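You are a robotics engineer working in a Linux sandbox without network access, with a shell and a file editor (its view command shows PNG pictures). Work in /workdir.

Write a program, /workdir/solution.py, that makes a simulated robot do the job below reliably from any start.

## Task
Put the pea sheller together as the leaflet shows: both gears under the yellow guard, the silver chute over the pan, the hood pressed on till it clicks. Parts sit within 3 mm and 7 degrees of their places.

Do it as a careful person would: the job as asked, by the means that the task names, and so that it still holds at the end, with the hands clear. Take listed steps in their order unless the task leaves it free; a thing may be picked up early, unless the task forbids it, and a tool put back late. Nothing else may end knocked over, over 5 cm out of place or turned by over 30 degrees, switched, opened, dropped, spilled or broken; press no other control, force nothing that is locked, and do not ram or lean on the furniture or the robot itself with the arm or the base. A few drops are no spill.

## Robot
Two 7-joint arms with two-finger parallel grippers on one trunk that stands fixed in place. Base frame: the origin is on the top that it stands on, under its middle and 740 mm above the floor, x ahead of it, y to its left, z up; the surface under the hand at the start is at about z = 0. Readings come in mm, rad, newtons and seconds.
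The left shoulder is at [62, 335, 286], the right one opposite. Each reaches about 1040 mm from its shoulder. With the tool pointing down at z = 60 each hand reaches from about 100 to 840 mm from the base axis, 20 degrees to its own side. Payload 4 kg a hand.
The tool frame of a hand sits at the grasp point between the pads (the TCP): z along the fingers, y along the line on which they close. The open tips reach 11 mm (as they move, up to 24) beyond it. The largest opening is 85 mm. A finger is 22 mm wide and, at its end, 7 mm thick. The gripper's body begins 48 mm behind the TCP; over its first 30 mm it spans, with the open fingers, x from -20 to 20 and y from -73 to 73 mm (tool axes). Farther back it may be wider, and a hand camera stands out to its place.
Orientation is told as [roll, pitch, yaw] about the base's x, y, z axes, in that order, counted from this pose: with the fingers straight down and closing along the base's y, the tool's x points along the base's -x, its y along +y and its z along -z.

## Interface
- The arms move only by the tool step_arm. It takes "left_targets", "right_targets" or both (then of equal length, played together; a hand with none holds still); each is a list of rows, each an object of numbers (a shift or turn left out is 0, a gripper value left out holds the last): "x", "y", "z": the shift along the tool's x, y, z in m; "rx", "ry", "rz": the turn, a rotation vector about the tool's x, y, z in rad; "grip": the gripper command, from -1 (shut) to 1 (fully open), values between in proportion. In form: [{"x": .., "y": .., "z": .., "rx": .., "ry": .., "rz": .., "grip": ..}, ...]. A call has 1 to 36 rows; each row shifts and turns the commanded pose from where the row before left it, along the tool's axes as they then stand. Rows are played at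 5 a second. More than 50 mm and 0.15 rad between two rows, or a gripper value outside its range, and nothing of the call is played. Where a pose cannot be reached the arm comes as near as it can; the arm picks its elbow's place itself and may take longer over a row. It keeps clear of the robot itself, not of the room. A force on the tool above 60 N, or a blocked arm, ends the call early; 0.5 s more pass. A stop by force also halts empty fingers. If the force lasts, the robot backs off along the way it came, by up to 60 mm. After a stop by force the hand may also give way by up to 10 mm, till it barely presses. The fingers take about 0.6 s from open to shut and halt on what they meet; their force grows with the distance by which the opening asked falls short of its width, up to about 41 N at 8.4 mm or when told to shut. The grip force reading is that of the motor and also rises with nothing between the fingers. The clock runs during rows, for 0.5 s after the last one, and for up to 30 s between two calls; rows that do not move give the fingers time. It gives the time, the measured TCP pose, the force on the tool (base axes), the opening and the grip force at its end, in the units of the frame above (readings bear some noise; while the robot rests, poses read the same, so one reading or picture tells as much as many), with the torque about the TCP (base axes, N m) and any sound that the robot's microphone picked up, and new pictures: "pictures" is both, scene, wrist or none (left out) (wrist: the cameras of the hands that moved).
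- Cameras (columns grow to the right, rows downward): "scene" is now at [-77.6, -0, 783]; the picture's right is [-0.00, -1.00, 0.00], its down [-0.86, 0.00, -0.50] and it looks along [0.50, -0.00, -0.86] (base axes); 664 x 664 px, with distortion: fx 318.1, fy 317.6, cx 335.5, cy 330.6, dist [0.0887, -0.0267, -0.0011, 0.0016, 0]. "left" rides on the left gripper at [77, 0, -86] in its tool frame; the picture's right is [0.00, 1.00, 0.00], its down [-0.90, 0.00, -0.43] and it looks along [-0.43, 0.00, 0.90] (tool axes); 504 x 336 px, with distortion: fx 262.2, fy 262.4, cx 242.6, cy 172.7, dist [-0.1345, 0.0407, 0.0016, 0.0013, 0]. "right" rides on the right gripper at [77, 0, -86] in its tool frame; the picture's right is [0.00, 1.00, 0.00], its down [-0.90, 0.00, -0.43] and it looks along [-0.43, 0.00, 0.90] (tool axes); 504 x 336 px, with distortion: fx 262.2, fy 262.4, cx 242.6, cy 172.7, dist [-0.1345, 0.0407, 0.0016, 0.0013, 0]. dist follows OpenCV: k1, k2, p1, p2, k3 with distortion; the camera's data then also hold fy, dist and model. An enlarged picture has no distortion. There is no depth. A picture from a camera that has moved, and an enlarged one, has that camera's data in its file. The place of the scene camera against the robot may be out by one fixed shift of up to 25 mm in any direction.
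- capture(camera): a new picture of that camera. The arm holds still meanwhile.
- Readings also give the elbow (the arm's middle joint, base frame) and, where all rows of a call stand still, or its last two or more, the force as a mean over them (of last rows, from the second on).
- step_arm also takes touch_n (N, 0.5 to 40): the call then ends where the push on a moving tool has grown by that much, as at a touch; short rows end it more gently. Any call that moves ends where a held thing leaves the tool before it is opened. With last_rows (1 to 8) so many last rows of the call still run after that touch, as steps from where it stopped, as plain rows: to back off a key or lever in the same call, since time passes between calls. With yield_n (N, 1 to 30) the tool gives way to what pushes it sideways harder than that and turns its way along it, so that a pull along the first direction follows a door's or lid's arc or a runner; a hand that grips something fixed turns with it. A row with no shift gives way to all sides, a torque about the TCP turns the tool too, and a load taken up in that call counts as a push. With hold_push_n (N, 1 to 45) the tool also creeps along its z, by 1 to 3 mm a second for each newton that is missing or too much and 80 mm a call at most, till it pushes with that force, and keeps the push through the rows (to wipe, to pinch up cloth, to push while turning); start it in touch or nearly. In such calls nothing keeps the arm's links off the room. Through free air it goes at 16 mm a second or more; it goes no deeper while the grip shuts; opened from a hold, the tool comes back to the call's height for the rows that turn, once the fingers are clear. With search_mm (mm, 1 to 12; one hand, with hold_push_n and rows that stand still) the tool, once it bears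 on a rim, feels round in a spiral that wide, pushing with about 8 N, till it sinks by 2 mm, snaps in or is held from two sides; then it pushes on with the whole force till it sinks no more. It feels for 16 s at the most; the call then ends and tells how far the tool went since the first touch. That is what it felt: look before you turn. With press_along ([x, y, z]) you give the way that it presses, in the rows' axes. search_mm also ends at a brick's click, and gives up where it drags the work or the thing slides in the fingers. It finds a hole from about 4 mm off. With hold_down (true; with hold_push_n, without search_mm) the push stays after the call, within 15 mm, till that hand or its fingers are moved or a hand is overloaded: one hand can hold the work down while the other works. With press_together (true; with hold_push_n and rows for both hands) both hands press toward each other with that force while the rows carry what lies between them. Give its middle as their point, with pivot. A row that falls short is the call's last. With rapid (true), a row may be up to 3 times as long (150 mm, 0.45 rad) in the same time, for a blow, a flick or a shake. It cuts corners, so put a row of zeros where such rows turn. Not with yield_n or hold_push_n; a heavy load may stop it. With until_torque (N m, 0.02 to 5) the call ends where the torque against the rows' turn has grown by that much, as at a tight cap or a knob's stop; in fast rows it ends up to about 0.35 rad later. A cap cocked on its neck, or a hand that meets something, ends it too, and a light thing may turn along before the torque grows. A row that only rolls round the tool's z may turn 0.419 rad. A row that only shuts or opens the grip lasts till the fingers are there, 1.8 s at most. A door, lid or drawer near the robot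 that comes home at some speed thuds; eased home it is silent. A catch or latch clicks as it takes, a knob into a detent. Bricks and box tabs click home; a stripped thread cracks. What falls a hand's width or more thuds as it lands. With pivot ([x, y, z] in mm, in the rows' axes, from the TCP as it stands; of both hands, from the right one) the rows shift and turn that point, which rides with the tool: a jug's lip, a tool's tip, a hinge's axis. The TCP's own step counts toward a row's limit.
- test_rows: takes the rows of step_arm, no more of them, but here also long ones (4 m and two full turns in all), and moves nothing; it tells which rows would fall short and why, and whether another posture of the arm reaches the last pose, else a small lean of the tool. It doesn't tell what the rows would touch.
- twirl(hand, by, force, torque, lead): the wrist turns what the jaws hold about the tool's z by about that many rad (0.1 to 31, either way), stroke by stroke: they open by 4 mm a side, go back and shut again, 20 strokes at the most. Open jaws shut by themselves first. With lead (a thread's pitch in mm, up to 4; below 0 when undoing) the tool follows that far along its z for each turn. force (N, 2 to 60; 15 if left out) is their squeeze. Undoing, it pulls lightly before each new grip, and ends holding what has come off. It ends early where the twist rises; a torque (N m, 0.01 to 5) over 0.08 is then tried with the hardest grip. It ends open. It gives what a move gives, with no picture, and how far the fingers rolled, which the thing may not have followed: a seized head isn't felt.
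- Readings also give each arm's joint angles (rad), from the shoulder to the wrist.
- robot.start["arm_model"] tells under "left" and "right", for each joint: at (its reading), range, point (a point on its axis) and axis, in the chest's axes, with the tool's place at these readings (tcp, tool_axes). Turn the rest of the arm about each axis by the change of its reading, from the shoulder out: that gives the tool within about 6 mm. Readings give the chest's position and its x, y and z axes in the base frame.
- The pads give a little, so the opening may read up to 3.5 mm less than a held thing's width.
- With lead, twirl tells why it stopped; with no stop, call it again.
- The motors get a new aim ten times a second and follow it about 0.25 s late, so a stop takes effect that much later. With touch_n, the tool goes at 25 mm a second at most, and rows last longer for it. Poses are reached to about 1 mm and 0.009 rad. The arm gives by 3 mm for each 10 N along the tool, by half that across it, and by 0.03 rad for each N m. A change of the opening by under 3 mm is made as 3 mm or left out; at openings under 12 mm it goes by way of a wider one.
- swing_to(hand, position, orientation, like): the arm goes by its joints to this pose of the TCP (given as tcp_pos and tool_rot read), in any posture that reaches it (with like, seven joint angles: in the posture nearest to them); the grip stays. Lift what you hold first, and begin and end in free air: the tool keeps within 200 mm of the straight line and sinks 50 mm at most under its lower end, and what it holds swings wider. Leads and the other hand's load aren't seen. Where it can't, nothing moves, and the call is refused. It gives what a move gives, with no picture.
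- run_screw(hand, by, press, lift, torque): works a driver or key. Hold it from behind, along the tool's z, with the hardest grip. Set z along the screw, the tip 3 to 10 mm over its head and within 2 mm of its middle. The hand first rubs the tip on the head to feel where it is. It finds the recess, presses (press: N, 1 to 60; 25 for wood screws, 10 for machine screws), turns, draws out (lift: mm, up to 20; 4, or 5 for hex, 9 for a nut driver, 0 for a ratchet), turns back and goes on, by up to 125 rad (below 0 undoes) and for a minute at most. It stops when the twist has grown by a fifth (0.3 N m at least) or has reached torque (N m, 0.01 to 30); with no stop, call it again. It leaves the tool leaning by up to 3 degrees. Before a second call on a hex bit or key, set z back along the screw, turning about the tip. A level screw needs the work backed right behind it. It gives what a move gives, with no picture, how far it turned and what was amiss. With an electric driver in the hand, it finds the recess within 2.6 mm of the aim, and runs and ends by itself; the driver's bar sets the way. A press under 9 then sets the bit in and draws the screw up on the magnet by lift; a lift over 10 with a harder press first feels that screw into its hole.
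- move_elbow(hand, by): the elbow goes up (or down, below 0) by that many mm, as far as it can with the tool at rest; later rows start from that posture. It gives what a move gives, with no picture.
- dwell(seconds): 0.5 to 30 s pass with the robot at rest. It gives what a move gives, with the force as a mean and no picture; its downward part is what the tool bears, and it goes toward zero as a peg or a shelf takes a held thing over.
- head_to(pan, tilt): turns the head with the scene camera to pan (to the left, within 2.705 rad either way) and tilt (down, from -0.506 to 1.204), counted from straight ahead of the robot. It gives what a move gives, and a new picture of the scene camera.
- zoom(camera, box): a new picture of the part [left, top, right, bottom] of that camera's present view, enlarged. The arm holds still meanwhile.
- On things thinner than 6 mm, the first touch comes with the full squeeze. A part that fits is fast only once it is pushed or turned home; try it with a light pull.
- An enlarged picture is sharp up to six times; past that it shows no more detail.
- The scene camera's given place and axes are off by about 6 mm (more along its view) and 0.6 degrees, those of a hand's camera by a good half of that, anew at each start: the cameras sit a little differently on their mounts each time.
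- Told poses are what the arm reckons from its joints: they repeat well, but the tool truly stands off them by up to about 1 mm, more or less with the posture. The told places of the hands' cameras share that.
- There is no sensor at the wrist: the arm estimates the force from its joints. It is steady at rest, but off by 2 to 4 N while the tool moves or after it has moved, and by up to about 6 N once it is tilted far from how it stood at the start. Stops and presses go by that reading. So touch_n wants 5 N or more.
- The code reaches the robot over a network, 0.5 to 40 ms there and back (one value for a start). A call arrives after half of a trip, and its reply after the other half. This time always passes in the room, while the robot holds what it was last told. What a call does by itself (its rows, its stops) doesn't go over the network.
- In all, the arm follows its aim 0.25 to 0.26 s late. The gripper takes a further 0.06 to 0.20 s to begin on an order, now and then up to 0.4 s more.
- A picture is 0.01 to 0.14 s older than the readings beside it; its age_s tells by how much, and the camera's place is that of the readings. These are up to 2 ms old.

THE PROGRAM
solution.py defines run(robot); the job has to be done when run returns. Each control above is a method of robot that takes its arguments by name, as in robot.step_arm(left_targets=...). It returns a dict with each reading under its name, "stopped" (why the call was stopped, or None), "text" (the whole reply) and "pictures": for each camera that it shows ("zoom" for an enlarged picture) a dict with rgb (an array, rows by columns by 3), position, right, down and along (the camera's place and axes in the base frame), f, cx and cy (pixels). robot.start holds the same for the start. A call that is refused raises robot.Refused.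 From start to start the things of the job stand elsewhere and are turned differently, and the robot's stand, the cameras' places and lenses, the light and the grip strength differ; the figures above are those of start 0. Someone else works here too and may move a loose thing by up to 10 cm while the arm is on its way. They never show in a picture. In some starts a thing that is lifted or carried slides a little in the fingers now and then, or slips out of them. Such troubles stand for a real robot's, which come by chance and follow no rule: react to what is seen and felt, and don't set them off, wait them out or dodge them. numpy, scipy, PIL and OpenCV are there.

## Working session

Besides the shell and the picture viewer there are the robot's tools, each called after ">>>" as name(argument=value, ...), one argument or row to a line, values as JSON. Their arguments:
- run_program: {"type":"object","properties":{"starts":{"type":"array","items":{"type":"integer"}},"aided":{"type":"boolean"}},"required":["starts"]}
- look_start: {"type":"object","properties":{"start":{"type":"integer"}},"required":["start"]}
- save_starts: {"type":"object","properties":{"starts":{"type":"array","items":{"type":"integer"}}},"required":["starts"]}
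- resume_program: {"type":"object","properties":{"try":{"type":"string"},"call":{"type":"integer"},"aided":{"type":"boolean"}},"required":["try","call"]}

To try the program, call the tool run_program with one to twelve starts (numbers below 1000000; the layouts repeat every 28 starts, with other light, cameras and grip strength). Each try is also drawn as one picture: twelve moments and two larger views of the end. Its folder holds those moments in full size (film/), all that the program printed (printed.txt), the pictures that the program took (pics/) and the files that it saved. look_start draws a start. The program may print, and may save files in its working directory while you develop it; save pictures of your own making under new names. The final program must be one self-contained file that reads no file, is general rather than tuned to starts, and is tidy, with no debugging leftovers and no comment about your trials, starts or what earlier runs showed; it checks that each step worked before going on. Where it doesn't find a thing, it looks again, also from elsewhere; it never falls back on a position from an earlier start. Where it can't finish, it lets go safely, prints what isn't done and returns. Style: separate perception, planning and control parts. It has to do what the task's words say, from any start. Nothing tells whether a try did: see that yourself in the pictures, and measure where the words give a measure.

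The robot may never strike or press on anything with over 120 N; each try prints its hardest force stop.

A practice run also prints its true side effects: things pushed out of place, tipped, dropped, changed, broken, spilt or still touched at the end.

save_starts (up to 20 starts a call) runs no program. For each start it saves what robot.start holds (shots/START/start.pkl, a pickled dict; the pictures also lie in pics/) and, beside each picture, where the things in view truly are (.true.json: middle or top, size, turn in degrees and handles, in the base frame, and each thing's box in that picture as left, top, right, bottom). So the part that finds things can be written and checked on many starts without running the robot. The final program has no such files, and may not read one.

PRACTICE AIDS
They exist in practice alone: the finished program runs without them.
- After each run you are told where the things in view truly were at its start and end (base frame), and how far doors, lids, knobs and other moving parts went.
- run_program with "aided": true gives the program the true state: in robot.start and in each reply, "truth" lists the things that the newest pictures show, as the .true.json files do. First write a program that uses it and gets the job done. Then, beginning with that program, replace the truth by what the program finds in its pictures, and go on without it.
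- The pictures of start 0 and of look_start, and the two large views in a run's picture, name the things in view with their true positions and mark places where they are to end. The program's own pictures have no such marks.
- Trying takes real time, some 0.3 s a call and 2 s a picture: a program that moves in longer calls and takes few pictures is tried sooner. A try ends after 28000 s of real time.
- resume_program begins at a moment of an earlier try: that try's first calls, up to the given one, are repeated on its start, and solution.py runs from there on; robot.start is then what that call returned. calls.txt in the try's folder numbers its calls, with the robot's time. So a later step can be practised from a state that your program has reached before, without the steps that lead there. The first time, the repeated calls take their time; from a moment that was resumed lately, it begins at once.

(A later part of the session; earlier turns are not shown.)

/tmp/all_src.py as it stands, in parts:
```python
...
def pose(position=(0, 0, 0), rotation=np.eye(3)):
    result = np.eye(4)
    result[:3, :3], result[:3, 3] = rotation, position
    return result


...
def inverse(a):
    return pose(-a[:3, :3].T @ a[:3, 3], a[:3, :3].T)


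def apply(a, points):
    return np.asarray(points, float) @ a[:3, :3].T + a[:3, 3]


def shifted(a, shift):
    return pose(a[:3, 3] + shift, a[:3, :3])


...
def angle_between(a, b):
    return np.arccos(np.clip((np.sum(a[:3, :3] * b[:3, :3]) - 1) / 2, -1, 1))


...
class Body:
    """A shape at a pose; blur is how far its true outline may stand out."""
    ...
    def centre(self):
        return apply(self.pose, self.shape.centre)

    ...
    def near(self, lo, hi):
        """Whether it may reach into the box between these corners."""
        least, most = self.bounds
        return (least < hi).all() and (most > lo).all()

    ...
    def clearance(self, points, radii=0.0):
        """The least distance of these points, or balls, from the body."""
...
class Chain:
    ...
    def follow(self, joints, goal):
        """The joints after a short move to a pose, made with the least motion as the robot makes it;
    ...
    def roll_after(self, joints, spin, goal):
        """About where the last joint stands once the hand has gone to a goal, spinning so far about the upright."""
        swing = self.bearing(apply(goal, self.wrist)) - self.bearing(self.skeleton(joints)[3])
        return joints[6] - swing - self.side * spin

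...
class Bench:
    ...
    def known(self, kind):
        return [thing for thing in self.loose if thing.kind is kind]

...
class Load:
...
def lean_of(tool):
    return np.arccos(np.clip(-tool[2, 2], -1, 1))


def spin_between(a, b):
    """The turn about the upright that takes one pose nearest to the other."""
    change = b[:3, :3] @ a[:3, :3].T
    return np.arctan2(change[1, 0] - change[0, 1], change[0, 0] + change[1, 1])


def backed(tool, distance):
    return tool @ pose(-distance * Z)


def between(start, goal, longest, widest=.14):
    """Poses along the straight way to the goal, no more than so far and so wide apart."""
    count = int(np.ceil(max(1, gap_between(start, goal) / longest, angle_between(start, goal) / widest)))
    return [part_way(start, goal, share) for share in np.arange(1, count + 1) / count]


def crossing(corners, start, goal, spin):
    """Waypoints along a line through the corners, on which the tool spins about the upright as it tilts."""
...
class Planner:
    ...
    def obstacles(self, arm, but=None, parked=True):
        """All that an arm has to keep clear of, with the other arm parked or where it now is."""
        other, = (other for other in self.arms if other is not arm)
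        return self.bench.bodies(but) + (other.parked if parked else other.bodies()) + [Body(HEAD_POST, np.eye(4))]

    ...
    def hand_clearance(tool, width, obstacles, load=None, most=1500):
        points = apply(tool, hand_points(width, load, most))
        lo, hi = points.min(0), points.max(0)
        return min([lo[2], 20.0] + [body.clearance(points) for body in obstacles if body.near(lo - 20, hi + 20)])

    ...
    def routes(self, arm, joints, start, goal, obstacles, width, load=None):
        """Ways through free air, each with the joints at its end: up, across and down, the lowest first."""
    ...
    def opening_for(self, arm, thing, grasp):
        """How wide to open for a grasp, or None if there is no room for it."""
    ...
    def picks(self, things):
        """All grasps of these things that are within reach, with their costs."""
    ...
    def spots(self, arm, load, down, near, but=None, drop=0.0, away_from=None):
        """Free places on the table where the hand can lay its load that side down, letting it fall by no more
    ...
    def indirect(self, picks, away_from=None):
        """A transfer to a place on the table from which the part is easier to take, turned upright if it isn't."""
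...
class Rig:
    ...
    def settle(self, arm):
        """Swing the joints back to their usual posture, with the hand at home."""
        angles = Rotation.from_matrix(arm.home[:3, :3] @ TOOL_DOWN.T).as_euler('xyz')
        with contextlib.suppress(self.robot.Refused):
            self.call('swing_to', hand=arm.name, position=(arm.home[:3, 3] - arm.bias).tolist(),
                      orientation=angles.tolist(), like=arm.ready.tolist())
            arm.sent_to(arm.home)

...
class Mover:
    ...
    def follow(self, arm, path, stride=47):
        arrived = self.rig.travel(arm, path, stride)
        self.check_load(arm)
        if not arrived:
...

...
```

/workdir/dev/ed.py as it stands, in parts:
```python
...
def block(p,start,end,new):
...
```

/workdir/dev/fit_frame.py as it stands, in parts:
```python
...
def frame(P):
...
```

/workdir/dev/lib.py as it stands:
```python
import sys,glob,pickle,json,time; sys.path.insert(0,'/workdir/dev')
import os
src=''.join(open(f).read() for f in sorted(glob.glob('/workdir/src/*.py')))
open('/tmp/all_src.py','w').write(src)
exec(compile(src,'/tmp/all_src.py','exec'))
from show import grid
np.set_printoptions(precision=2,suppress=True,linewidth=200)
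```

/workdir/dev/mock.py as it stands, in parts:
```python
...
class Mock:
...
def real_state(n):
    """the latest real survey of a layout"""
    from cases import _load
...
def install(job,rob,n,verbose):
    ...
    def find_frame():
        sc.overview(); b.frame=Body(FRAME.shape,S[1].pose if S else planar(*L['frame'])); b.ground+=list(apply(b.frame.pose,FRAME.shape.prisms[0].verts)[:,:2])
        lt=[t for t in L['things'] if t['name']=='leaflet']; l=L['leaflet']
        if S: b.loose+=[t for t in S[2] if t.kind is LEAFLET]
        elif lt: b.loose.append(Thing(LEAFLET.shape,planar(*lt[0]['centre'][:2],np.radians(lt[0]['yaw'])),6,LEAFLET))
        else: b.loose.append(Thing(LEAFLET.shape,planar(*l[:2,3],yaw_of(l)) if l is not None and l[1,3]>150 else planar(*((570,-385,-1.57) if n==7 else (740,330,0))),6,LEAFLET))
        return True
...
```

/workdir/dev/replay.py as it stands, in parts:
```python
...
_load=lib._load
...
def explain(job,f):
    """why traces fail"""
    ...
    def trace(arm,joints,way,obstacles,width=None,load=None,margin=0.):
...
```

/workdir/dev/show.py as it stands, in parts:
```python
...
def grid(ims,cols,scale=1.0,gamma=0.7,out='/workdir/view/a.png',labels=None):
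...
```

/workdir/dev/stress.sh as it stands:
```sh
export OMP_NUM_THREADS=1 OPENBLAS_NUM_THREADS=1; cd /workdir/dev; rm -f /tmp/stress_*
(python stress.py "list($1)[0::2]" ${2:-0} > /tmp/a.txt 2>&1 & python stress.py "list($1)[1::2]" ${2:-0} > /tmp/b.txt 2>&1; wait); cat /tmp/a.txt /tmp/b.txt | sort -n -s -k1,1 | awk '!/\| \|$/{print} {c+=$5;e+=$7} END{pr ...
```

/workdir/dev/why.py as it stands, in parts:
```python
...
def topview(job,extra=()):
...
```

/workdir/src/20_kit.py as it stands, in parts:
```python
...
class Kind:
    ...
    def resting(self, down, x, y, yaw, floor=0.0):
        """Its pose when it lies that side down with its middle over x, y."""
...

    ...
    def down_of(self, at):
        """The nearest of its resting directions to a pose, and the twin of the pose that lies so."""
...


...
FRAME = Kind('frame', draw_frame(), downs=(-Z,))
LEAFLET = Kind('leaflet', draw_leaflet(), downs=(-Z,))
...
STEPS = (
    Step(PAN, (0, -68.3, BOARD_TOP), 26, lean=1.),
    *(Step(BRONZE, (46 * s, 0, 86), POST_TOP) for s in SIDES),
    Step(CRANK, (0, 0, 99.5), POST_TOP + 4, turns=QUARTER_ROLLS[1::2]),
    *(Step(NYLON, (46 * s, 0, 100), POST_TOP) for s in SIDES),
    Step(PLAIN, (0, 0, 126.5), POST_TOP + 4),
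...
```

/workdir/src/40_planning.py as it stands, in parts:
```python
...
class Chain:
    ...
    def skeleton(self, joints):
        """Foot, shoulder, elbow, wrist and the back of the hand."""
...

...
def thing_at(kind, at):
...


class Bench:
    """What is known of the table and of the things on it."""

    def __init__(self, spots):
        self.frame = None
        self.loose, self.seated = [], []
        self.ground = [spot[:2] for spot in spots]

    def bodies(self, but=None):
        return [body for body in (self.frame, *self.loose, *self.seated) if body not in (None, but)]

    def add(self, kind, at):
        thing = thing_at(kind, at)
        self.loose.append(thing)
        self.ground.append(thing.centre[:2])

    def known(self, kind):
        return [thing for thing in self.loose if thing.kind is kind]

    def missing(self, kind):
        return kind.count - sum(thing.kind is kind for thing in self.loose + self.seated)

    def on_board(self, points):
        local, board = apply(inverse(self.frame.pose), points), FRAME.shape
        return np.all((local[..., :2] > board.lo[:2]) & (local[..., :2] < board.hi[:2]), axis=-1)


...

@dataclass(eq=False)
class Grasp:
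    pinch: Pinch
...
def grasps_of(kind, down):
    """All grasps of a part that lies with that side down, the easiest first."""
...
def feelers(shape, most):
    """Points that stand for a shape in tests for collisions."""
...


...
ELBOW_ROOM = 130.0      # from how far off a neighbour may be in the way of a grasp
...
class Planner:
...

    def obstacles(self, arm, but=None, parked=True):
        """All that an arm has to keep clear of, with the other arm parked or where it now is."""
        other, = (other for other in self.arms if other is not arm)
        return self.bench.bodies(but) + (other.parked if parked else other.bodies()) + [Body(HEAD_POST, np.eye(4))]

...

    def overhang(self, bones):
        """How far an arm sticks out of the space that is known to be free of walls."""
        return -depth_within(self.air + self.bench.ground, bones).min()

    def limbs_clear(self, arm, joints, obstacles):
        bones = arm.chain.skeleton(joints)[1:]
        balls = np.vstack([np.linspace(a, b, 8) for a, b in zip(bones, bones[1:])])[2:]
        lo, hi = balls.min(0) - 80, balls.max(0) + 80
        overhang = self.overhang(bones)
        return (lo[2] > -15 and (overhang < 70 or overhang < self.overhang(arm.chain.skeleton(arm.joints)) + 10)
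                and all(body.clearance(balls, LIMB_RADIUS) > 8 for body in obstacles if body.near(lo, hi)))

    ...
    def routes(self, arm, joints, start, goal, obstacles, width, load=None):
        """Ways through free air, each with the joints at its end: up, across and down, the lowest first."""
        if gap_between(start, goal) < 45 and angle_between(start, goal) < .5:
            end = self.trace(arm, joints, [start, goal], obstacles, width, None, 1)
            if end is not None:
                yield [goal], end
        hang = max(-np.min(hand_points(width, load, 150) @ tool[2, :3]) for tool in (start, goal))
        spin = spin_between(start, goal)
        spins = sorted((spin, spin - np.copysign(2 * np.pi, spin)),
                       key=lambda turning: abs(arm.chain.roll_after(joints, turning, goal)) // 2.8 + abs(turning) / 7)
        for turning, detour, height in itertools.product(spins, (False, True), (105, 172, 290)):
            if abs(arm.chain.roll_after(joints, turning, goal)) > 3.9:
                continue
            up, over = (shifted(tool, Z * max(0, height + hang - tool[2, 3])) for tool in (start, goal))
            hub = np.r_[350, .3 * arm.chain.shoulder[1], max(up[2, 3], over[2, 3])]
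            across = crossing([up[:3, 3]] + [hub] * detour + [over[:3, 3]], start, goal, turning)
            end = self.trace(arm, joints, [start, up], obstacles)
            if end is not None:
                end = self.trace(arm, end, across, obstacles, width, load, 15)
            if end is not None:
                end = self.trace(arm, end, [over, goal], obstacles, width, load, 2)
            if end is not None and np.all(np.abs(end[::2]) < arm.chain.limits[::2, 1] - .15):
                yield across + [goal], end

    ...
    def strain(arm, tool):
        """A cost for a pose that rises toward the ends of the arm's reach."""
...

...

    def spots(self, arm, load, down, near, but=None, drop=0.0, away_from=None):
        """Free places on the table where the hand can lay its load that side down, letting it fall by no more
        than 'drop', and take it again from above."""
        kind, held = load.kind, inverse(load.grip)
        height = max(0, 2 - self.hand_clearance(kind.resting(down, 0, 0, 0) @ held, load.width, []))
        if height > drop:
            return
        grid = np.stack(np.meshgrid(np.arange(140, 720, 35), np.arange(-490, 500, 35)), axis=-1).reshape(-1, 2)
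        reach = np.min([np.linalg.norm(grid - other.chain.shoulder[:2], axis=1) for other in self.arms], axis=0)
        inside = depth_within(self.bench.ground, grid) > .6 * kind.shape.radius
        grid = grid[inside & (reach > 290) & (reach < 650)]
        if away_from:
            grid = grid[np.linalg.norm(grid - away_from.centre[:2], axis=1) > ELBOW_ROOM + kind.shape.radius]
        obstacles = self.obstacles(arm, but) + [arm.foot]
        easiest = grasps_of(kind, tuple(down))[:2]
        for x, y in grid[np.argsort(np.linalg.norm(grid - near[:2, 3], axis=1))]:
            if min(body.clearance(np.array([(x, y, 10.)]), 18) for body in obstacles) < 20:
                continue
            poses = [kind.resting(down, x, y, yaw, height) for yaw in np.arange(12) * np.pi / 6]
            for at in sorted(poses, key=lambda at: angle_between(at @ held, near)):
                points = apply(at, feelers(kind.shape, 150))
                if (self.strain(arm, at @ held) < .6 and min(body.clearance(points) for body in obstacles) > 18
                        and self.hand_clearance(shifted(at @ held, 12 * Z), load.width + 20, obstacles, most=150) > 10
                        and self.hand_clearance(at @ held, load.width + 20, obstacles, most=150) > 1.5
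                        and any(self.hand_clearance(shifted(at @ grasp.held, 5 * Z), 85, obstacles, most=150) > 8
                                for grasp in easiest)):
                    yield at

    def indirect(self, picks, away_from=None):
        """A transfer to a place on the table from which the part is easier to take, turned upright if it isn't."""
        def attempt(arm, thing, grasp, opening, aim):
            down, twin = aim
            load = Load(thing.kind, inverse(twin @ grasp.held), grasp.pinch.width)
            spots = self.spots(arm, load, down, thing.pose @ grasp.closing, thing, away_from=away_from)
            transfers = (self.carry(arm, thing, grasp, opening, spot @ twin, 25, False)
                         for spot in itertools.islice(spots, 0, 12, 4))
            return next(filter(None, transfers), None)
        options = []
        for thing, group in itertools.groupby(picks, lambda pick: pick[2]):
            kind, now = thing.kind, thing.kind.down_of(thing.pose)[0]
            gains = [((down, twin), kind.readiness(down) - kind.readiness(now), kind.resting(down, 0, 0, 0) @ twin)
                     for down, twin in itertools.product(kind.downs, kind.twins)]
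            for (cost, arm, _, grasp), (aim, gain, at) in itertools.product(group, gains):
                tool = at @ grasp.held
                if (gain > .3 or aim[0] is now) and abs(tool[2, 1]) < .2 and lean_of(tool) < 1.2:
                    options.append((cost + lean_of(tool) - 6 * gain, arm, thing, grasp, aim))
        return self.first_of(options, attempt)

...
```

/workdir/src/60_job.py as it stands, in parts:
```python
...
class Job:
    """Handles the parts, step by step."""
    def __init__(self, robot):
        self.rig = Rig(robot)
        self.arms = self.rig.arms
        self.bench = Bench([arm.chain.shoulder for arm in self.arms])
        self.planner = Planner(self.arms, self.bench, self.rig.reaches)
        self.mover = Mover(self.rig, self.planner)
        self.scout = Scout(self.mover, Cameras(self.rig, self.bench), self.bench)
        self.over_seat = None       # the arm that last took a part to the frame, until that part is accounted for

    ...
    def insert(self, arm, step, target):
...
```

```bash
cd /workdir/dev; cat > t9.py <<'E'
from replay import *
from stress import make
from mock import *
ims=[]
for f in sorted(glob.glob('/tmp/stress_*.state')):
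    seed,i=map(int,f[12:-6].split('_'))
    if len(sys.argv)>1 and seed not in eval(sys.argv[1]): continue
    n=seed%28; rob=Mock(n,real_state(n)[1]); job=Job(rob); b=job.bench; _,fr,b.loose,b.seated,g=next(lib._load(f)); b.frame=Body(fr.shape,fr.pose); b.ground=list(g)
    for a in job.arms: job.rig.settle(a)
    P=job.planner; step=STEPS[i]; t=b.known(step.kind)[0]; pk=list(P.picks([t]))
    print(seed,t.kind.name,t.centre,dict(collections.Counter((p[1].name[0],t.kind.pinches.index(p[3].pinch)) for p in pk)))
    explain(job,lambda:P.indirect(pk)); im=topview(job,[t]); c=t.centre; u,v=int(400-c[1]*.62),int(740-c[0]*.62)
    ims.append(cv2.resize(np.pad(im,((200,200),(200,200),(0,0)),constant_values=255)[v:v+400,u:u+400][50:350,50:350],(390,390),interpolation=cv2.INTER_CUBIC))
grid(ims,min(4,len(ims)),1,gamma=1)
E
python t9.py
```

```text
104 crank roller [ 120.37 -420.9    10.85] {('l', 0): 228, ('r', 0): 152, ('r', 1): 10}
  -> False 2.6s l can_hold False:200; l can_hold True:28; l opening_for False:228; r can_hold False:147; r can_hold True:15; r opening_for False:158; r opening_for True:4; r spots False:4
108 hood [667.   89.   15.5] {('l', 0): 237, ('r', 0): 127, ('l', 1): 22, ('r', 1): 12, ('l', 2): 46, ('r', 2): 36}
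  -> False 2.4s l can_hold False:252; l can_hold True:53; l opening_for False:305; r can_hold False:111; r can_hold True:64; r opening_for False:175
110 crank roller [ 881.35 -121.47   10.85] {('l', 0): 48, ('r', 1): 10}
  -> False 11.5s l can_hold False:34; l can_hold True:16; l carry False:9; l m0 ok:36; l m15 limit j6:12; l m15 limit j7:18; l m15 reach:6; l opening_for False:38; l opening_for True:3; l spots True:3; r can_hold False:8; r can_hold True:14; r carry False:12; r m0 ok:102; r m0 reach:24; r m15 hand body:10; r m15 hand leaflet:2; r m15 limbs room:6; r m15 limit j6:21; r m15 limit j7:36; r m15 ok:6; r m15 reach:15; r m2 ok:6; r opening_for False:6; r opening_for True:4; r spots True:4
```

View /workdir/view/a.png

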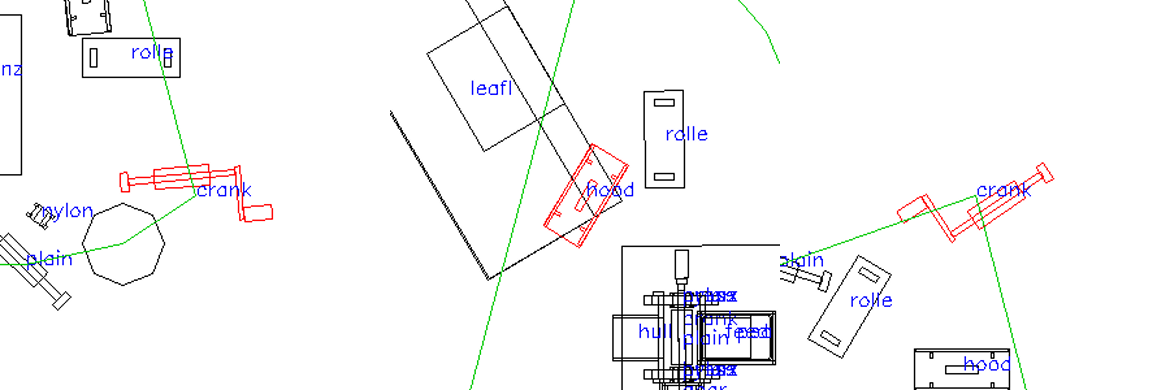

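```bash
cd /workdir/dev; cat > t10.py <<'E'
from replay import *
from mock import *
def load(seed,i):
    n=seed%28; rob=Mock(n,real_state(n)[1]); job=Job(rob); b=job.bench; _,fr,b.loose,b.seated,g=next(lib._load(f'/tmp/stress_{seed}_{i}.state')); b.frame=Body(fr.shape,fr.pose); b.ground=list(g)
    for a in job.arms: job.rig.settle(a)
    return job,job.planner,b.known(STEPS[i].kind)[0]
if __name__=='__main__':
  for seed in (104,110):
    job,P,t=load(seed,3)
    for c,arm,th,g in P.picks([t]):
        o=P.opening_for(arm,th,g)
        if o:
            tool=th.pose@g.closing; obs=P.obstacles(arm,th); look=backed(tool,90)
            print(seed,arm.name,'lean',round(np.degrees(lean_of(tool))),tool[:3,0],'floor %.1f'%P.hand_clearance(tool,g.pinch.width,[]),'reach',np.linalg.norm(apply(tool,arm.chain.wrist)-arm.chain.shoulder).round())
            if seed==110:
                for path,q in itertools.islice(P.routes(arm,arm.joints,arm.tool,look,obs+[th],o),2):
                    q2=P.trace(arm,q,[look,tool,shifted(tool,25*Z)],obs); print('     ',q,q2)
E
python t10.py
```

```text
104 right lean 33 [-0.84 -0.08  0.54] floor 11.5 reach 270.0
104 right lean 33 [ 0.84  0.08 -0.54] floor 11.5 reach 270.0
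104 right lean 44 [-0.72 -0.06  0.69] floor 9.2 reach 320.0
104 right lean 55 [-0.57 -0.05  0.82] floor 7.0 reach 367.0
110 left lean 55 [ 0.45 -0.36  0.82] floor 3.3 reach 695.0
      [ 0.12  1.23 -0.57  1.11 -0.77  0.08  1.39] [ 0.35  1.37 -0.22  0.69 -0.79  0.32  1.11]
      [ 0.12  1.23 -0.57  1.11 -0.74  0.08  1.36] [ 0.35  1.37 -0.24  0.69 -0.77  0.31  1.1 ]
110 left lean 55 [ 0.45 -0.36  0.82] floor 8.3 reach 694.0
      [ 0.13  1.22 -0.55  1.11 -0.78  0.09  1.38] [ 0.35  1.36 -0.21  0.69 -0.79  0.32  1.1 ]
      [ 0.13  1.22 -0.56  1.11 -0.75  0.09  1.35] [ 0.35  1.36 -0.23  0.69 -0.77  0.32  1.09]
110 left lean 44 [-0.55  0.47 -0.69] floor 3.3 reach 712.0
110 left lean 44 [ 0.55 -0.47  0.69] floor 3.3 reach 711.0
      [ 0.32  1.13 -0.14  0.95 -0.57  0.44  0.85] [ 0.42  1.36 -0.01  0.52 -0.54  0.61  0.68]
      [ 0.32  1.13 -0.15  0.95 -0.55  0.44  0.84] [ 0.41  1.36 -0.02  0.52 -0.52  0.61  0.67]
110 right lean 22 [0.77 0.51 0.37] floor 13.8 reach 716.0
      [ 0.17  1.11  0.12  0.68 -0.32  1.03  0.57] [ 0.18  1.29  0.13  0.45 -0.32  1.06  0.53]
      [ 0.17  1.11  0.11  0.67 -0.31  1.03  0.57] [ 0.18  1.29  0.12  0.45 -0.31  1.06  0.53]
110 right lean 22 [-0.77 -0.51 -0.37] floor 13.8 reach 716.0
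110 right lean 33 [0.7  0.47 0.54] floor 11.5 reach 664.0
110 right lean 33 [-0.7  -0.47 -0.54] floor 11.5 reach 665.0
110 left lean 44 [-0.55  0.47 -0.69] floor 8.3 reach 712.0
110 left lean 44 [ 0.55 -0.47  0.69] floor 8.3 reach 711.0
      [ 0.32  1.12 -0.14  0.95 -0.57  0.45  0.84] [ 0.42  1.36 -0.01  0.52 -0.53  0.62  0.67]
      [ 0.32  1.13 -0.15  0.94 -0.55  0.45  0.84] [ 0.41  1.36 -0.02  0.52 -0.52  0.62  0.67]
110 left lean 55 [ 0.45 -0.36  0.82] floor 8.3 reach 676.0
      [ 0.06  1.21 -0.65  1.2  -0.79  0.02  1.47] [ 0.3   1.32 -0.31  0.83 -0.85  0.25  1.24]
      [ 0.06  1.21 -0.65  1.2  -0.77  0.02  1.44] [ 0.3   1.32 -0.32  0.83 -0.82  0.24  1.23]
```

```bash
cd /workdir/dev; cat > t11.py <<'E'
from t10 import *
job,P,t=load(110,3)
for c,arm,th,g in P.picks([t]):
    tool=th.pose@g.closing
    if arm.name=='right' and round(np.degrees(lean_of(tool)))==33 and tool[0,0]>0:
        o=P.opening_for(arm,th,g); obs=P.obstacles(arm,th); look=backed(tool,90); print(o,look,arm.tool,arm.joints)
        explain(job,lambda:list(P.routes(arm,arm.joints,arm.tool,look,obs+[th],o)))
        s=spin_between(arm.tool,look); print(s,[arm.chain.roll_after(arm.joints,x,look) for x in (s,s-np.copysign(6.28,s))])
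        q=arm.joints
        for tl in [x for a,b in itertools.pairwise(crossing([arm.tool[:3,3],look[:3,3]+Z*40],arm.tool,look,s)) for x in between(a,b,30,.15)][::1]:
            q2=arm.chain.follow(q,tl)
            if q2 is None: print('fail',tl[:3,3],q); break
            q=q2
        print(q)
job,P,t=load(104,3)
for c,arm,th,g in P.picks([t]):
    if P.opening_for(arm,th,g):
        down=th.kind.down_of(th.pose)[0]; load_=Load(th.kind,inverse(g.held),g.pinch.width); print(len(list(P.spots(arm,load_,down,th.pose@g.closing,th))),P.hand_clearance(th.kind.resting(down,0,0,0)@g.held,68,[]),P.hand_clearance(th.kind.resting(down,0,0,0)@g.held,88,[]))
E
python t11.py
```

```text
85 [[   0.7     0.55    0.45  818.72]
 [   0.47   -0.83    0.3  -182.15]
 [   0.54    0.     -0.84  107.33]
 [   0.      0.      0.      1.  ]] [[  -0.1     0.95    0.29  481.59]
 [   1.      0.1     0.03 -286.29]
 [   0.      0.29   -0.96  521.77]
 [   0.      0.      0.      1.  ]] [0.1  0.1  0.   1.1  0.   1.65 1.57]
  -> False 0.5s r m0 ok:6; r m15 limbs room:6
-0.9952792211062568 [np.float64(0.5906919049578873), np.float64(6.870691904957887)]
[ 0.11  0.92  0.05  1.08 -0.5   0.68  0.82]
0 11.478506434076063 17.773086702682885
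0 11.478506434076063 17.773086702682885
0 9.171974522355143 14.57092649073982
0 7.000845608293371 11.305781368275897
```

```bash
cd /workdir; grep -n "ground\b\|depth_within\|\.air\b\|loose\.\(remove\|append\)\|loose =" src/*.py dev/debug.py dev/mock.py dev/replay.py dev/why.py dev/bench.py dev/stress.py | cut -c1-170
```

```text
src/40_planning.py:100:        self.ground = [spot[:2] for spot in spots]
src/40_planning.py:107:        self.loose.append(thing)
src/40_planning.py:108:        self.ground.append(thing.centre[:2])
src/40_planning.py:121:def depth_within(corners, points):
src/40_planning.py:249:        self.air = [point[:2] for arm in arms for joints in (arm.joints, arm.ready)
src/40_planning.py:265:        return -depth_within(self.air + self.bench.ground, bones).min()
src/40_planning.py:456:        inside = depth_within(self.bench.ground, grid) > .6 * kind.shape.radius
src/60_job.py:101:                self.bench.ground += list(apply(self.bench.frame.pose, FRAME.shape.prisms[0].verts)[:, :2])
src/60_job.py:108:            self.bench.loose = [thing for thing in self.bench.loose if thing.kind is not LEAFLET]
src/60_job.py:109:            self.bench.loose.append(Thing(LEAFLET.shape, planar(*at[:2, 3], yaw_of(at)), 8, LEAFLET))
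src/60_job.py:157:                self.bench.loose.remove(thing)
src/60_job.py:183:        grid = grid[self.in_reach(grid) & (depth_within(self.bench.ground, grid) > -110)]
src/60_job.py:224:            self.bench.loose.remove(thing)
src/60_job.py:351:        self.bench.loose.remove(thing)
src/60_job.py:467:            self.bench.loose.append(self.bench.seated.pop())
dev/debug.py:109:        with open(f'state{i}.pkl', 'wb') as f: _P(f).dump(_plain((spy.n, b.frame, b.loose, b.seated, np.array(b.ground), dict(j.scout.cameras.errors, bia
dev/debug.py:130:            spy.n, frame, j.bench.loose, j.bench.seated, ground, j.scout.cameras.errors = next(_load(f'/workdir/runs/{folder}/state{index}.pkl'))
dev/debug.py:131:            j.bench.frame, j.bench.ground = Body(frame.shape, frame.pose), list(ground)
dev/mock.py:46:        sc.overview(); b.frame=Body(FRAME.shape,S[1].pose if S else planar(*L['frame'])); b.ground+=list(apply(b.frame.pose,FRAME.shape.prisms[0].verts)[:,
dev/mock.py:49:        elif lt: b.loose.append(Thing(LEAFLET.shape,planar(*lt[0]['centre'][:2],np.radians(lt[0]['yaw'])),6,LEAFLET))
dev/mock.py:50:        else: b.loose.append(Thing(LEAFLET.shape,planar(*l[:2,3],yaw_of(l)) if l is not None and l[1,3]>150 else planar(*((570,-385,-1.57) if n==7 else (74
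dev/replay.py:12:        n,frame,job.bench.loose,job.bench.seated,ground,job.scout.cameras.errors=S[-1]; [a.correct(b) for a,b in zip(job.arms,job.scout.cameras.errors.po
dev/replay.py:14:        c=cases(run,['calibrate'])[-1]; job.bench.frame=Body(FRAME.shape,c[3][0]); job.bench.ground+=list(apply(c[3][0],FRAME.shape.prisms[0].verts)[:,:2
dev/why.py:8:    g=np.array(job.bench.ground); cv2.polylines(im,[cv2.convexHull(f(g))],True,(0,200,0),1)
dev/why.py:15:        t=job.known(s.kind)[0]; job.bench.loose.remove(t); t.pose=job.bench.frame.pose@pose(s.seat); job.bench.seated.append(t)
dev/bench.py:8:    c=[c for c in cs if c[1]>cal[min(1,len(cal)-1)]][0]; v=c[2][0]; job.bench.loose=[]; job.bench.ground=job.bench.ground[:2+8]
dev/stress.py:6:    rng=np.random.default_rng(seed); b=job.bench; fixed=[Body(HEAD_POST,np.eye(4))]+[a.foot for a in job.arms]; hull=np.array(b.ground)
dev/stress.py:12:            if depth_within(hull,c[None])[0]>-25 and all(o.clearance(pts)>3 and me.clearance(apply(o.pose,feelers(o.shape,300)))>3 for o in b.bodies(t)+f
dev/stress.py:13:                t.pose=at; b.ground.append(t.centre[:2]); break
dev/stress.py:27:                pickle.dump((seed,STEPS.index(step),topview(j,[th])),open(f'/tmp/stress_{seed}_{STEPS.index(step)}.pkl','wb')); f=open(f'/tmp/stress_{see
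dev/stress.py:28:                j.bench.loose.remove(th)
```

```bash
cd /workdir; python - <<'E'
import sys; sys.path.insert(0,'dev'); from ed import *
block('40_planning.py','class Bench:','@dataclass(eq=False)\nclass Grasp','''def footprint(body):
    """The corners of the patch of table that a body covers."""
    corners = apply(body.pose, body.shape.verts)[:, :2]
    return list(corners[ConvexHull(corners).vertices])


def depth_within(sides, points):
    """How far the points lie inside a convex outline on the table."""
    return -np.max(points[:, :2] @ sides[:, :2].T + sides[:, 2], axis=1)


class Bench:
    """What is known of the table and of the things on it."""

    def __init__(self, arms):
        self.frame = None
        self.loose, self.seated = [], []
        self.ground = []        # the corners of the frame and of the places from which parts were taken
        self._feet = [arm.chain.shoulder[:2] for arm in arms] + [np.array([-30, 0])]
        self._air = [point[:2] for arm in arms for joints in (arm.joints, arm.ready)
                     for point in arm.chain.skeleton(joints)]
        self._outlines = {}

    def outlines(self):
        """The outline of what is known to be table, and that of the space which is known to be free of walls."""
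        key = (len(self.ground), *self.loose)
        if key not in self._outlines:
            used = self.ground + [corner for thing in self.loose if thing.kind is not LEAFLET
                                  for corner in footprint(thing)]
            around = [corner + 35 * way[:2] for corner in used for way in (X, -X, Y, -Y)]
            table = self._feet + used + [leaflet.centre[:2] for leaflet in self.known(LEAFLET)]
            self._outlines = {key: (ConvexHull(table).equations, ConvexHull(self._air + around).equations)}
        return self._outlines[key]

    def within_table(self, points):
        return depth_within(self.outlines()[0], points)

    def overhang(self, points):
        return -depth_within(self.outlines()[1], points).min()

    def bodies(self, but=None):
        return [body for body in (self.frame, *self.loose, *self.seated) if body not in (None, but)]

    def add(self, kind, at):
        self.loose.append(thing_at(kind, at))

    def take(self, thing):
        self.loose.remove(thing)
        self.ground += footprint(thing)

    def known(self, kind):
        return [thing for thing in self.loose if thing.kind is kind]

    def missing(self, kind):
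        return kind.count - sum(thing.kind is kind for thing in self.loose + self.seated)

    def on_board(self, points):
        local, board = apply(inverse(self.frame.pose), points), FRAME.shape
        return np.all((local[..., :2] > board.lo[:2]) & (local[..., :2] < board.hi[:2]), axis=-1)


''')
block('40_planning.py','        self.air = [point','\n    def obstacles','')
block('40_planning.py','    def overhang(self, bones)','    def limbs_clear','')
sub('40_planning.py','''        overhang = self.overhang(bones)
        return (lo[2] > -15 and (overhang < 70 or overhang < self.overhang(arm.chain.skeleton(arm.joints)) + 10)
''','''        overhang = self.bench.overhang(bones)
        return (lo[2] > -15 and (overhang < 70 or overhang < self.bench.overhang(arm.chain.skeleton(arm.joints)) + 10)
''','(False, True), (105, 172, 290))','(False, True), (105, 172, 290, 45))')
block('40_planning.py','    def spots(','    def indirect','''    def spots(self, arm, load, down, near, but=None, drop=1.0, away_from=None):
        """Free places on the table where the hand can lay its load that side down, letting it fall by no more
        than 'drop', and take it again from above. The roomy ones come first."""
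        kind, held = load.kind, inverse(load.grip)
        height = max(0, 2 - self.hand_clearance(kind.resting(down, 0, 0, 0) @ held, load.width, []))
        if height > drop:
            return
        grid = np.stack(np.meshgrid(np.arange(140, 720, 35), np.arange(-600, 500, 35)), axis=-1).reshape(-1, 2)
        reach = np.min([np.linalg.norm(grid - other.chain.shoulder[:2], axis=1) for other in self.arms], axis=0)
        grid = grid[(self.bench.within_table(grid) > 15) & (reach > 270) & (reach < 650)]
        if away_from:
            grid = grid[np.linalg.norm(grid - away_from.centre[:2], axis=1) > ELBOW_ROOM + kind.shape.radius]
        obstacles = self.obstacles(arm, but) + [arm.foot]
        easiest = grasps_of(kind, tuple(down))[:2]
        for room, (x, y) in itertools.product((18, 6), grid[np.argsort(np.linalg.norm(grid - near[:2, 3], axis=1))]):
            if min(body.clearance(np.array([(x, y, 10.)]), 18) for body in obstacles) < room:
                continue
            poses = [kind.resting(down, x, y, yaw, height) for yaw in np.arange(12) * np.pi / 6]
            for at in sorted(poses, key=lambda at: angle_between(at @ held, near)):
                points, tool, width = apply(at, feelers(kind.shape, 150)), at @ held, min(85, load.width + 20)
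                if (self.strain(arm, tool) < .6 and self.bench.within_table(points).min() > room - 18
                        and min(body.clearance(points) for body in obstacles) > room
                        and self.hand_clearance(shifted(tool, 12 * Z), width, obstacles, most=150) > room / 2
                        and self.hand_clearance(tool, width, obstacles, most=150) > 1.5
                        and any(self.hand_clearance(shifted(at @ grasp.held, 5 * Z), min(85, grasp.pinch.width + 30),
                                                    obstacles, most=150) > 7 for grasp in easiest)):
                    yield at

''')
sub('60_job.py',"self.bench.ground += list(apply(self.bench.frame.pose, FRAME.shape.prisms[0].verts)[:, :2])","self.bench.ground += footprint(self.bench.frame)",
"(depth_within(self.bench.ground, grid) > -110)","(self.bench.within_table(grid) > -110)","        self.bench.loose.remove(thing)\n        arm.load","        self.bench.take(thing)\n        arm.load","Bench([arm.chain.shoulder for arm in self.arms])","Bench(self.arms)")
sub('/workdir/dev/why.py',"g=np.array(job.bench.ground);","g=np.array(job.bench.ground+job.bench._feet+[c for t in job.bench.loose if t.kind is not LEAFLET for c in footprint(t)]);")
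sub('/workdir/dev/stress.py',"hull=np.array(b.ground)","hull=ConvexHull(b._feet+[t.centre[:2] for t in b.loose if t.kind is not LEAFLET]+b.ground).equations","t.pose=at; b.ground.append(t.centre[:2]); break","t.pose=at; b._outlines={}; break")
sub('/workdir/dev/bench.py',"job.bench.ground=job.bench.ground[:2+8]","job.bench.ground=footprint(job.bench.frame)")
sub('/workdir/dev/mock.py',"else (740,330,0))","else (818,280,.1) if n==24 else (740,330,0))","if l is not None and l[1,3]>150 else","if l is not None and l[1,3]>150 and n!=24 else")
E
sh dev/stress.sh "[104,108,110]+list(range(128,153))"
```

```text
28 runs cpu 13.7143 extra 1.35714
```

```bash
cd /workdir && wc -l src/*.py && cat dev/build.sh && cat dev/debug.py && ls
```

```text
    17 src/00_head.py
   254 src/10_geometry.py
   263 src/20_kit.py
   482 src/30_perception.py
   531 src/40_planning.py
   204 src/50_control.py
   531 src/60_job.py
  2282 total
# build.sh [debug [RESUME [LAST]]]
cd /workdir; cat src/*.py > solution.py
if [ -n "$1" ]; then printf "\nRESUME = ${2:-None}\nLAST = ${3:-None}\n" >> solution.py; cat dev/debug.py >> solution.py; fi
python -c "import ast;ast.parse(open('/workdir/solution.py').read())" && wc -l solution.py


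# ======================= development wrapper (not part of the final program) =======================
import pickle, time, os, traceback, builtins
np.set_printoptions(precision=2, suppress=True, linewidth=220)
_KINDS = {k.name: k for k in PARTS + (REST, LEAFLET, FRAME)}
class _P(pickle.Pickler):
    def persistent_id(self, o):
        if isinstance(o, Kind): return ('kind', o.name)
        if isinstance(o, Shape):
            for k in _KINDS.values():
                if k.shape is o: return ('shape', k.name)
            if o is HEAD_POST: return ('post', 0)
            return _MADE.get(id(o))
class _U(pickle.Unpickler):
    def find_class(self, m, n): return globals()[n] if n in ('View', 'Body', 'Thing', 'Sighting', 'Load') else super().find_class(m, n)
    def persistent_load(self, p):
        return {'kind': lambda n: _KINDS[n], 'shape': lambda n: _KINDS[n].shape, 'post': lambda n: HEAD_POST, 'hand': draw_hand, 'limb': draw_limb}[p[0]](p[1])
_MADE = {}
def _track(tag, f):
    def g(n):
        s = f(n); _MADE[id(s)] = (tag, n); return s
    return g
draw_hand, draw_limb = _track('hand', draw_hand), _track('limb', draw_limb)
def _plain(o):
    if isinstance(o, View): return ('View', o.rgb, o.f, o.middle, o.camera, [_plain(h) for h in o.hiders], o.light)
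    if isinstance(o, Body): return ('Body', o.shape, o.pose, o.blur, getattr(o, 'kind', None))
    if isinstance(o, Sighting): return ('Sighting', o.pose, o.score, o.shown, o.colours)
    if isinstance(o, (list, tuple)): return ('List', [_plain(x) for x in o])
    return None if callable(o) else o
def _back(o):
    if not isinstance(o, tuple): return o
    if o[0] == 'View': return View(*o[1:5], [_back(h) for h in o[5]], o[6])
    if o[0] == 'Body': return Thing(*o[1:])
    if o[0] == 'Sighting': return Sighting(*o[1:])
    return [_back(x) for x in o[1]]
def _load(path):
    with open(path, 'rb') as f:
        while True:
            try: yield _back(_U(f).load())
            except (EOFError, pickle.UnpicklingError): return
class _Spy:
    def __init__(s, robot):
        s.r, s.start, s.Refused, s.n, s.t, s.truth = robot, robot.start, robot.Refused, 0, 0, []
        s.log, s.cases, s.calls = open('log.txt', 'w'), open('cases.pkl', 'wb'), open('calls.pkl', 'wb')
        pickle.dump(robot.start, open('start.pkl', 'wb'))
    def say(s, *a): builtins.print(f'{s.t:6.1f} #{s.n:<3d}', *a, file=s.log, flush=True)
    def case(s, *a): _P(s.cases).dump(_plain(a)); s.cases.flush()
    def __getattr__(s, name):
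        def call(**kw):
            try: r = getattr(s.r, name)(**kw)
            except s.Refused as e:
                s.n += 1; s.say('   REFUSED', name, str(e)[:200]); raise
            s.n += 1; s.t = r.get('t', s.t)
            if name not in ('zoom', 'test_rows'): s.truth = []
            if r.get('pictures') and 'truth' in r: s.truth = s.truth + [t for t in r['truth'] if t['centre'] not in [u['centre'] for u in s.truth]]
            pickle.dump((s.n, name, kw, {k: v for k, v in r.items() if k != 'pictures'}), s.calls); s.calls.flush()
            if name == 'test_rows' and 'fall short' in r['text']: s.say('   test:', r['text'][:150])
            if r.get('stopped'): s.say('   STOP', r['stopped'], [(k, r[k]) for k in r if k.endswith('_force') and 'grip' not in k and k[:4] in str(kw)[:8]])
            extra = {k: v for k, v in r.items() if not k.startswith(('left', 'right', 'chest', 'head', 'every row')) and 'of its own' not in k and k not in ('t', 'text', 'stopped', 'truth', 'pictures')}
            if extra: s.say('   EXTRA', str(extra)[:260])
            return r
        return call
    def near(s, kind, at):
        name = 'roller hood' if kind is HOOD else kind.name; c = apply(at, kind.shape.centre)
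        T = [t for t in s.truth if t['name'] == name]
        if not T: return ''
        t = min(T, key=lambda t: np.linalg.norm(t['centre'] - c))
        return f"err {c - t['centre']} yaw {(np.degrees(yaw_of(at)) - t['yaw'] + 90) % 180 - 90:.1f} tilt {np.degrees(np.arccos(np.clip(at[2, 2], -1, 1))):.1f}/{t['tilt']}"
_run = run
def run(robot):
    spy = _Spy(robot); G = globals(); depth = [0]
    G['print'] = lambda *a: spy.say('PRINT', *a)
    def see(name, show):
        f = G[name]
        def g(*a):
            depth[0] += 1
            try: r = f(*a)
            finally: depth[0] -= 1
            if not depth[0] and show(a, r) is not None: spy.case(name, spy.n, a, r, {'t': spy.truth}); spy.say('  ', name, show(a, r))
            return r
        G[name] = g
    std = lambda a, r: f'{a[1].name} {r.score:.2f} shown {r.shown:.2f} at {apply(r.pose, a[1].shape.centre)} {spy.near(a[1], r.pose)}'
    see('locate_near', lambda a, r: std(a, r) + f' moved {gap_between(a[2], r.pose):.1f}')
    see('locate_lying', std); see('locate_seated', lambda a, r: std(a, r) + f' off {apply(r.pose, a[1].shape.middle) - apply(a[2], a[1].shape.middle)}')
    see('locate_held', lambda a, r: std(a, r) + f' slid {a[2][:3, :3].T @ (r.pose - a[2] @ a[3])[:3, 3]} {np.degrees(rotvec_of(inverse(a[2]) @ r.pose @ inverse(a[3])))}')
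    see('refine', lambda a, r: f'frame {r.score:.2f} {(r.pose - a[2])[:3, 3]} {np.degrees(rotvec_of(inverse(a[2]) @ r.pose))}' if a[1] is FRAME.shape else None)
    see('calibrate', lambda a, r: f'{len(a[0])} views {r[2]:.2f} frame {r[0][:3, 3]} {np.degrees(rotvec_of(r[0]))} cam {r[1][:3, 3]} {np.degrees(rotvec_of(r[1]))}')
    see('discover_leaflet', lambda a, r: 'None' if r is None else f'{r[:3, 3]} {yaw_of(r):.2f} {spy.near(LEAFLET, r)}')
    d = G['discover']
    def discover(*a, **k):
        depth[0] += 1
        try: r = d(*a, **k)
        finally: depth[0] -= 1
        old = [c[1].pose for c in k.get('claims', ())]; R = r; r = [(t.kind, t.pose) for t in R]
        if any(a[1].values()): spy.say('   discover', 'missing', {q.name: n - sum(f is q for f, _ in r) for q, n in a[1].items() if n > sum(f is q for f, _ in r)}, *[f'{q.name} {apply(x, q.shape.centre).round()} {spy.near(q, x)};' for q, x in r if not any(x is o for o in old)])
        return R
    G['discover'] = discover
    def note(cls, name, before=None, after=None):
        f = getattr(cls, name, None)
        def g(self, *a, **k):
            if before: spy.say(name, before(self, *a, **k))
            r = f(self, *a, **k)
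            if after: spy.say('  ', name, after(self, r, *a, **k))
            return r
        if f: setattr(cls, name, g)
    def checkpoint(j, step):
        i = STEPS.index(step); b = j.bench
        with open(f'state{i}.pkl', 'wb') as f: _P(f).dump(_plain((spy.n, b.frame, b.loose, b.seated, np.array(b.ground), dict(j.scout.cameras.errors, bias=[a.bias for a in j.arms]))))
        return f'==== {i} {step.kind.name}'
    note(Job, 'fit', checkpoint)
    note(Job, 'pick', lambda j, t: f'{t.arm.name} {t.thing.kind.name} final={t.final} pinch {t.thing.kind.pinches.index(t.grasp.pinch)} lean {np.degrees(lean_of(t.thing.pose @ t.grasp.closing)):.0f} skew {angle_between(t.grasp.held, t.grasp.closing):.1f} open {t.opening:.0f}',
         lambda j, r, t: f'width {t.arm.width:.1f}/{t.grasp.pinch.width} q {t.arm.joints}')
    note(Rig, 'feel', None, lambda j, r, arm, goal, *a: f'{r} off {(arm.tool - goal)[:3, 3]} F {arm.force}')
    note(Rig, 'press', None, lambda j, r, arm, *a: f'{a} at {arm.tool[:3, 3]} F {arm.force}')
    note(Rig, 'settle', lambda j, arm: f'{arm.name} {arm.joints}', lambda j, r, arm: f'{arm.joints}')
    def travelled(j, r, arm, w, *a):
        return f'{arm.name} {r} to {w[-1][:3, 3]} off {(arm.tool - w[-1])[:3, 3]} {np.degrees(angle_between(arm.tool, w[-1])):.1f} w {arm.width:.1f}'
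    note(Rig, 'travel', None, travelled)
    for n in ('lay_down', 'put_back', 'press_home', 'recover', 'release'): note(Job, n, lambda *a, **k: '')
    note(Planner, 'way_back', None, lambda j, r, arm: f'{r is not None} {arm.joints}')
    for n in ('survey', 'search', 'face', 'inspect'): note(Scout, n, lambda *a, **k: '')
    note(Rig, 'probe', None, lambda j, r, arm: f'at {arm.tool[:3, 3]}')
    note(Planner, 'way_out', None, lambda j, r, arm: f'{r is not None} {arm.joints}')
    note(Cameras, 'overview', None, lambda j, r: spy.case('overview', spy.n, [r], None, {'t': spy.truth}))
    note(Cameras, 'all_round', None, lambda j, r, arm: spy.case('all_round', spy.n, [r], None, {'t': spy.truth}))
    if RESUME:
        folder, index = RESUME; now = robot.start; spy.start = pickle.load(open(f'/workdir/runs/{folder}/start.pkl', 'rb'))
        def prepare(j):
            spy.n, frame, j.bench.loose, j.bench.seated, ground, j.scout.cameras.errors = next(_load(f'/workdir/runs/{folder}/state{index}.pkl'))
            j.bench.frame, j.bench.ground = Body(frame.shape, frame.pose), list(ground)
            j.scout.calibrated = list(j.arms)
            for a, b in zip(j.arms, j.scout.cameras.errors.pop('bias', np.zeros((2, 3)))): a.correct(b)
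            j.rig.call('step_arm', left_targets=[{'x': 0.}])
        Job.prepare = prepare; fit = Job.fit
        Job.fit = lambda j, step: fit(j, step) if STEPS.index(step) >= index else None
    if LAST is not None:
        fit2 = Job.fit; Job.fit = lambda j, step: fit2(j, step) if STEPS.index(step) <= LAST else None
    try: _run(spy)
    except Exception:
        spy.say(traceback.format_exc()); builtins.print(traceback.format_exc()[-400:])
    spy.say('END cpu', round(time.process_time()))
dev
pics
runs
shots
solution.py
src
start0
view
```

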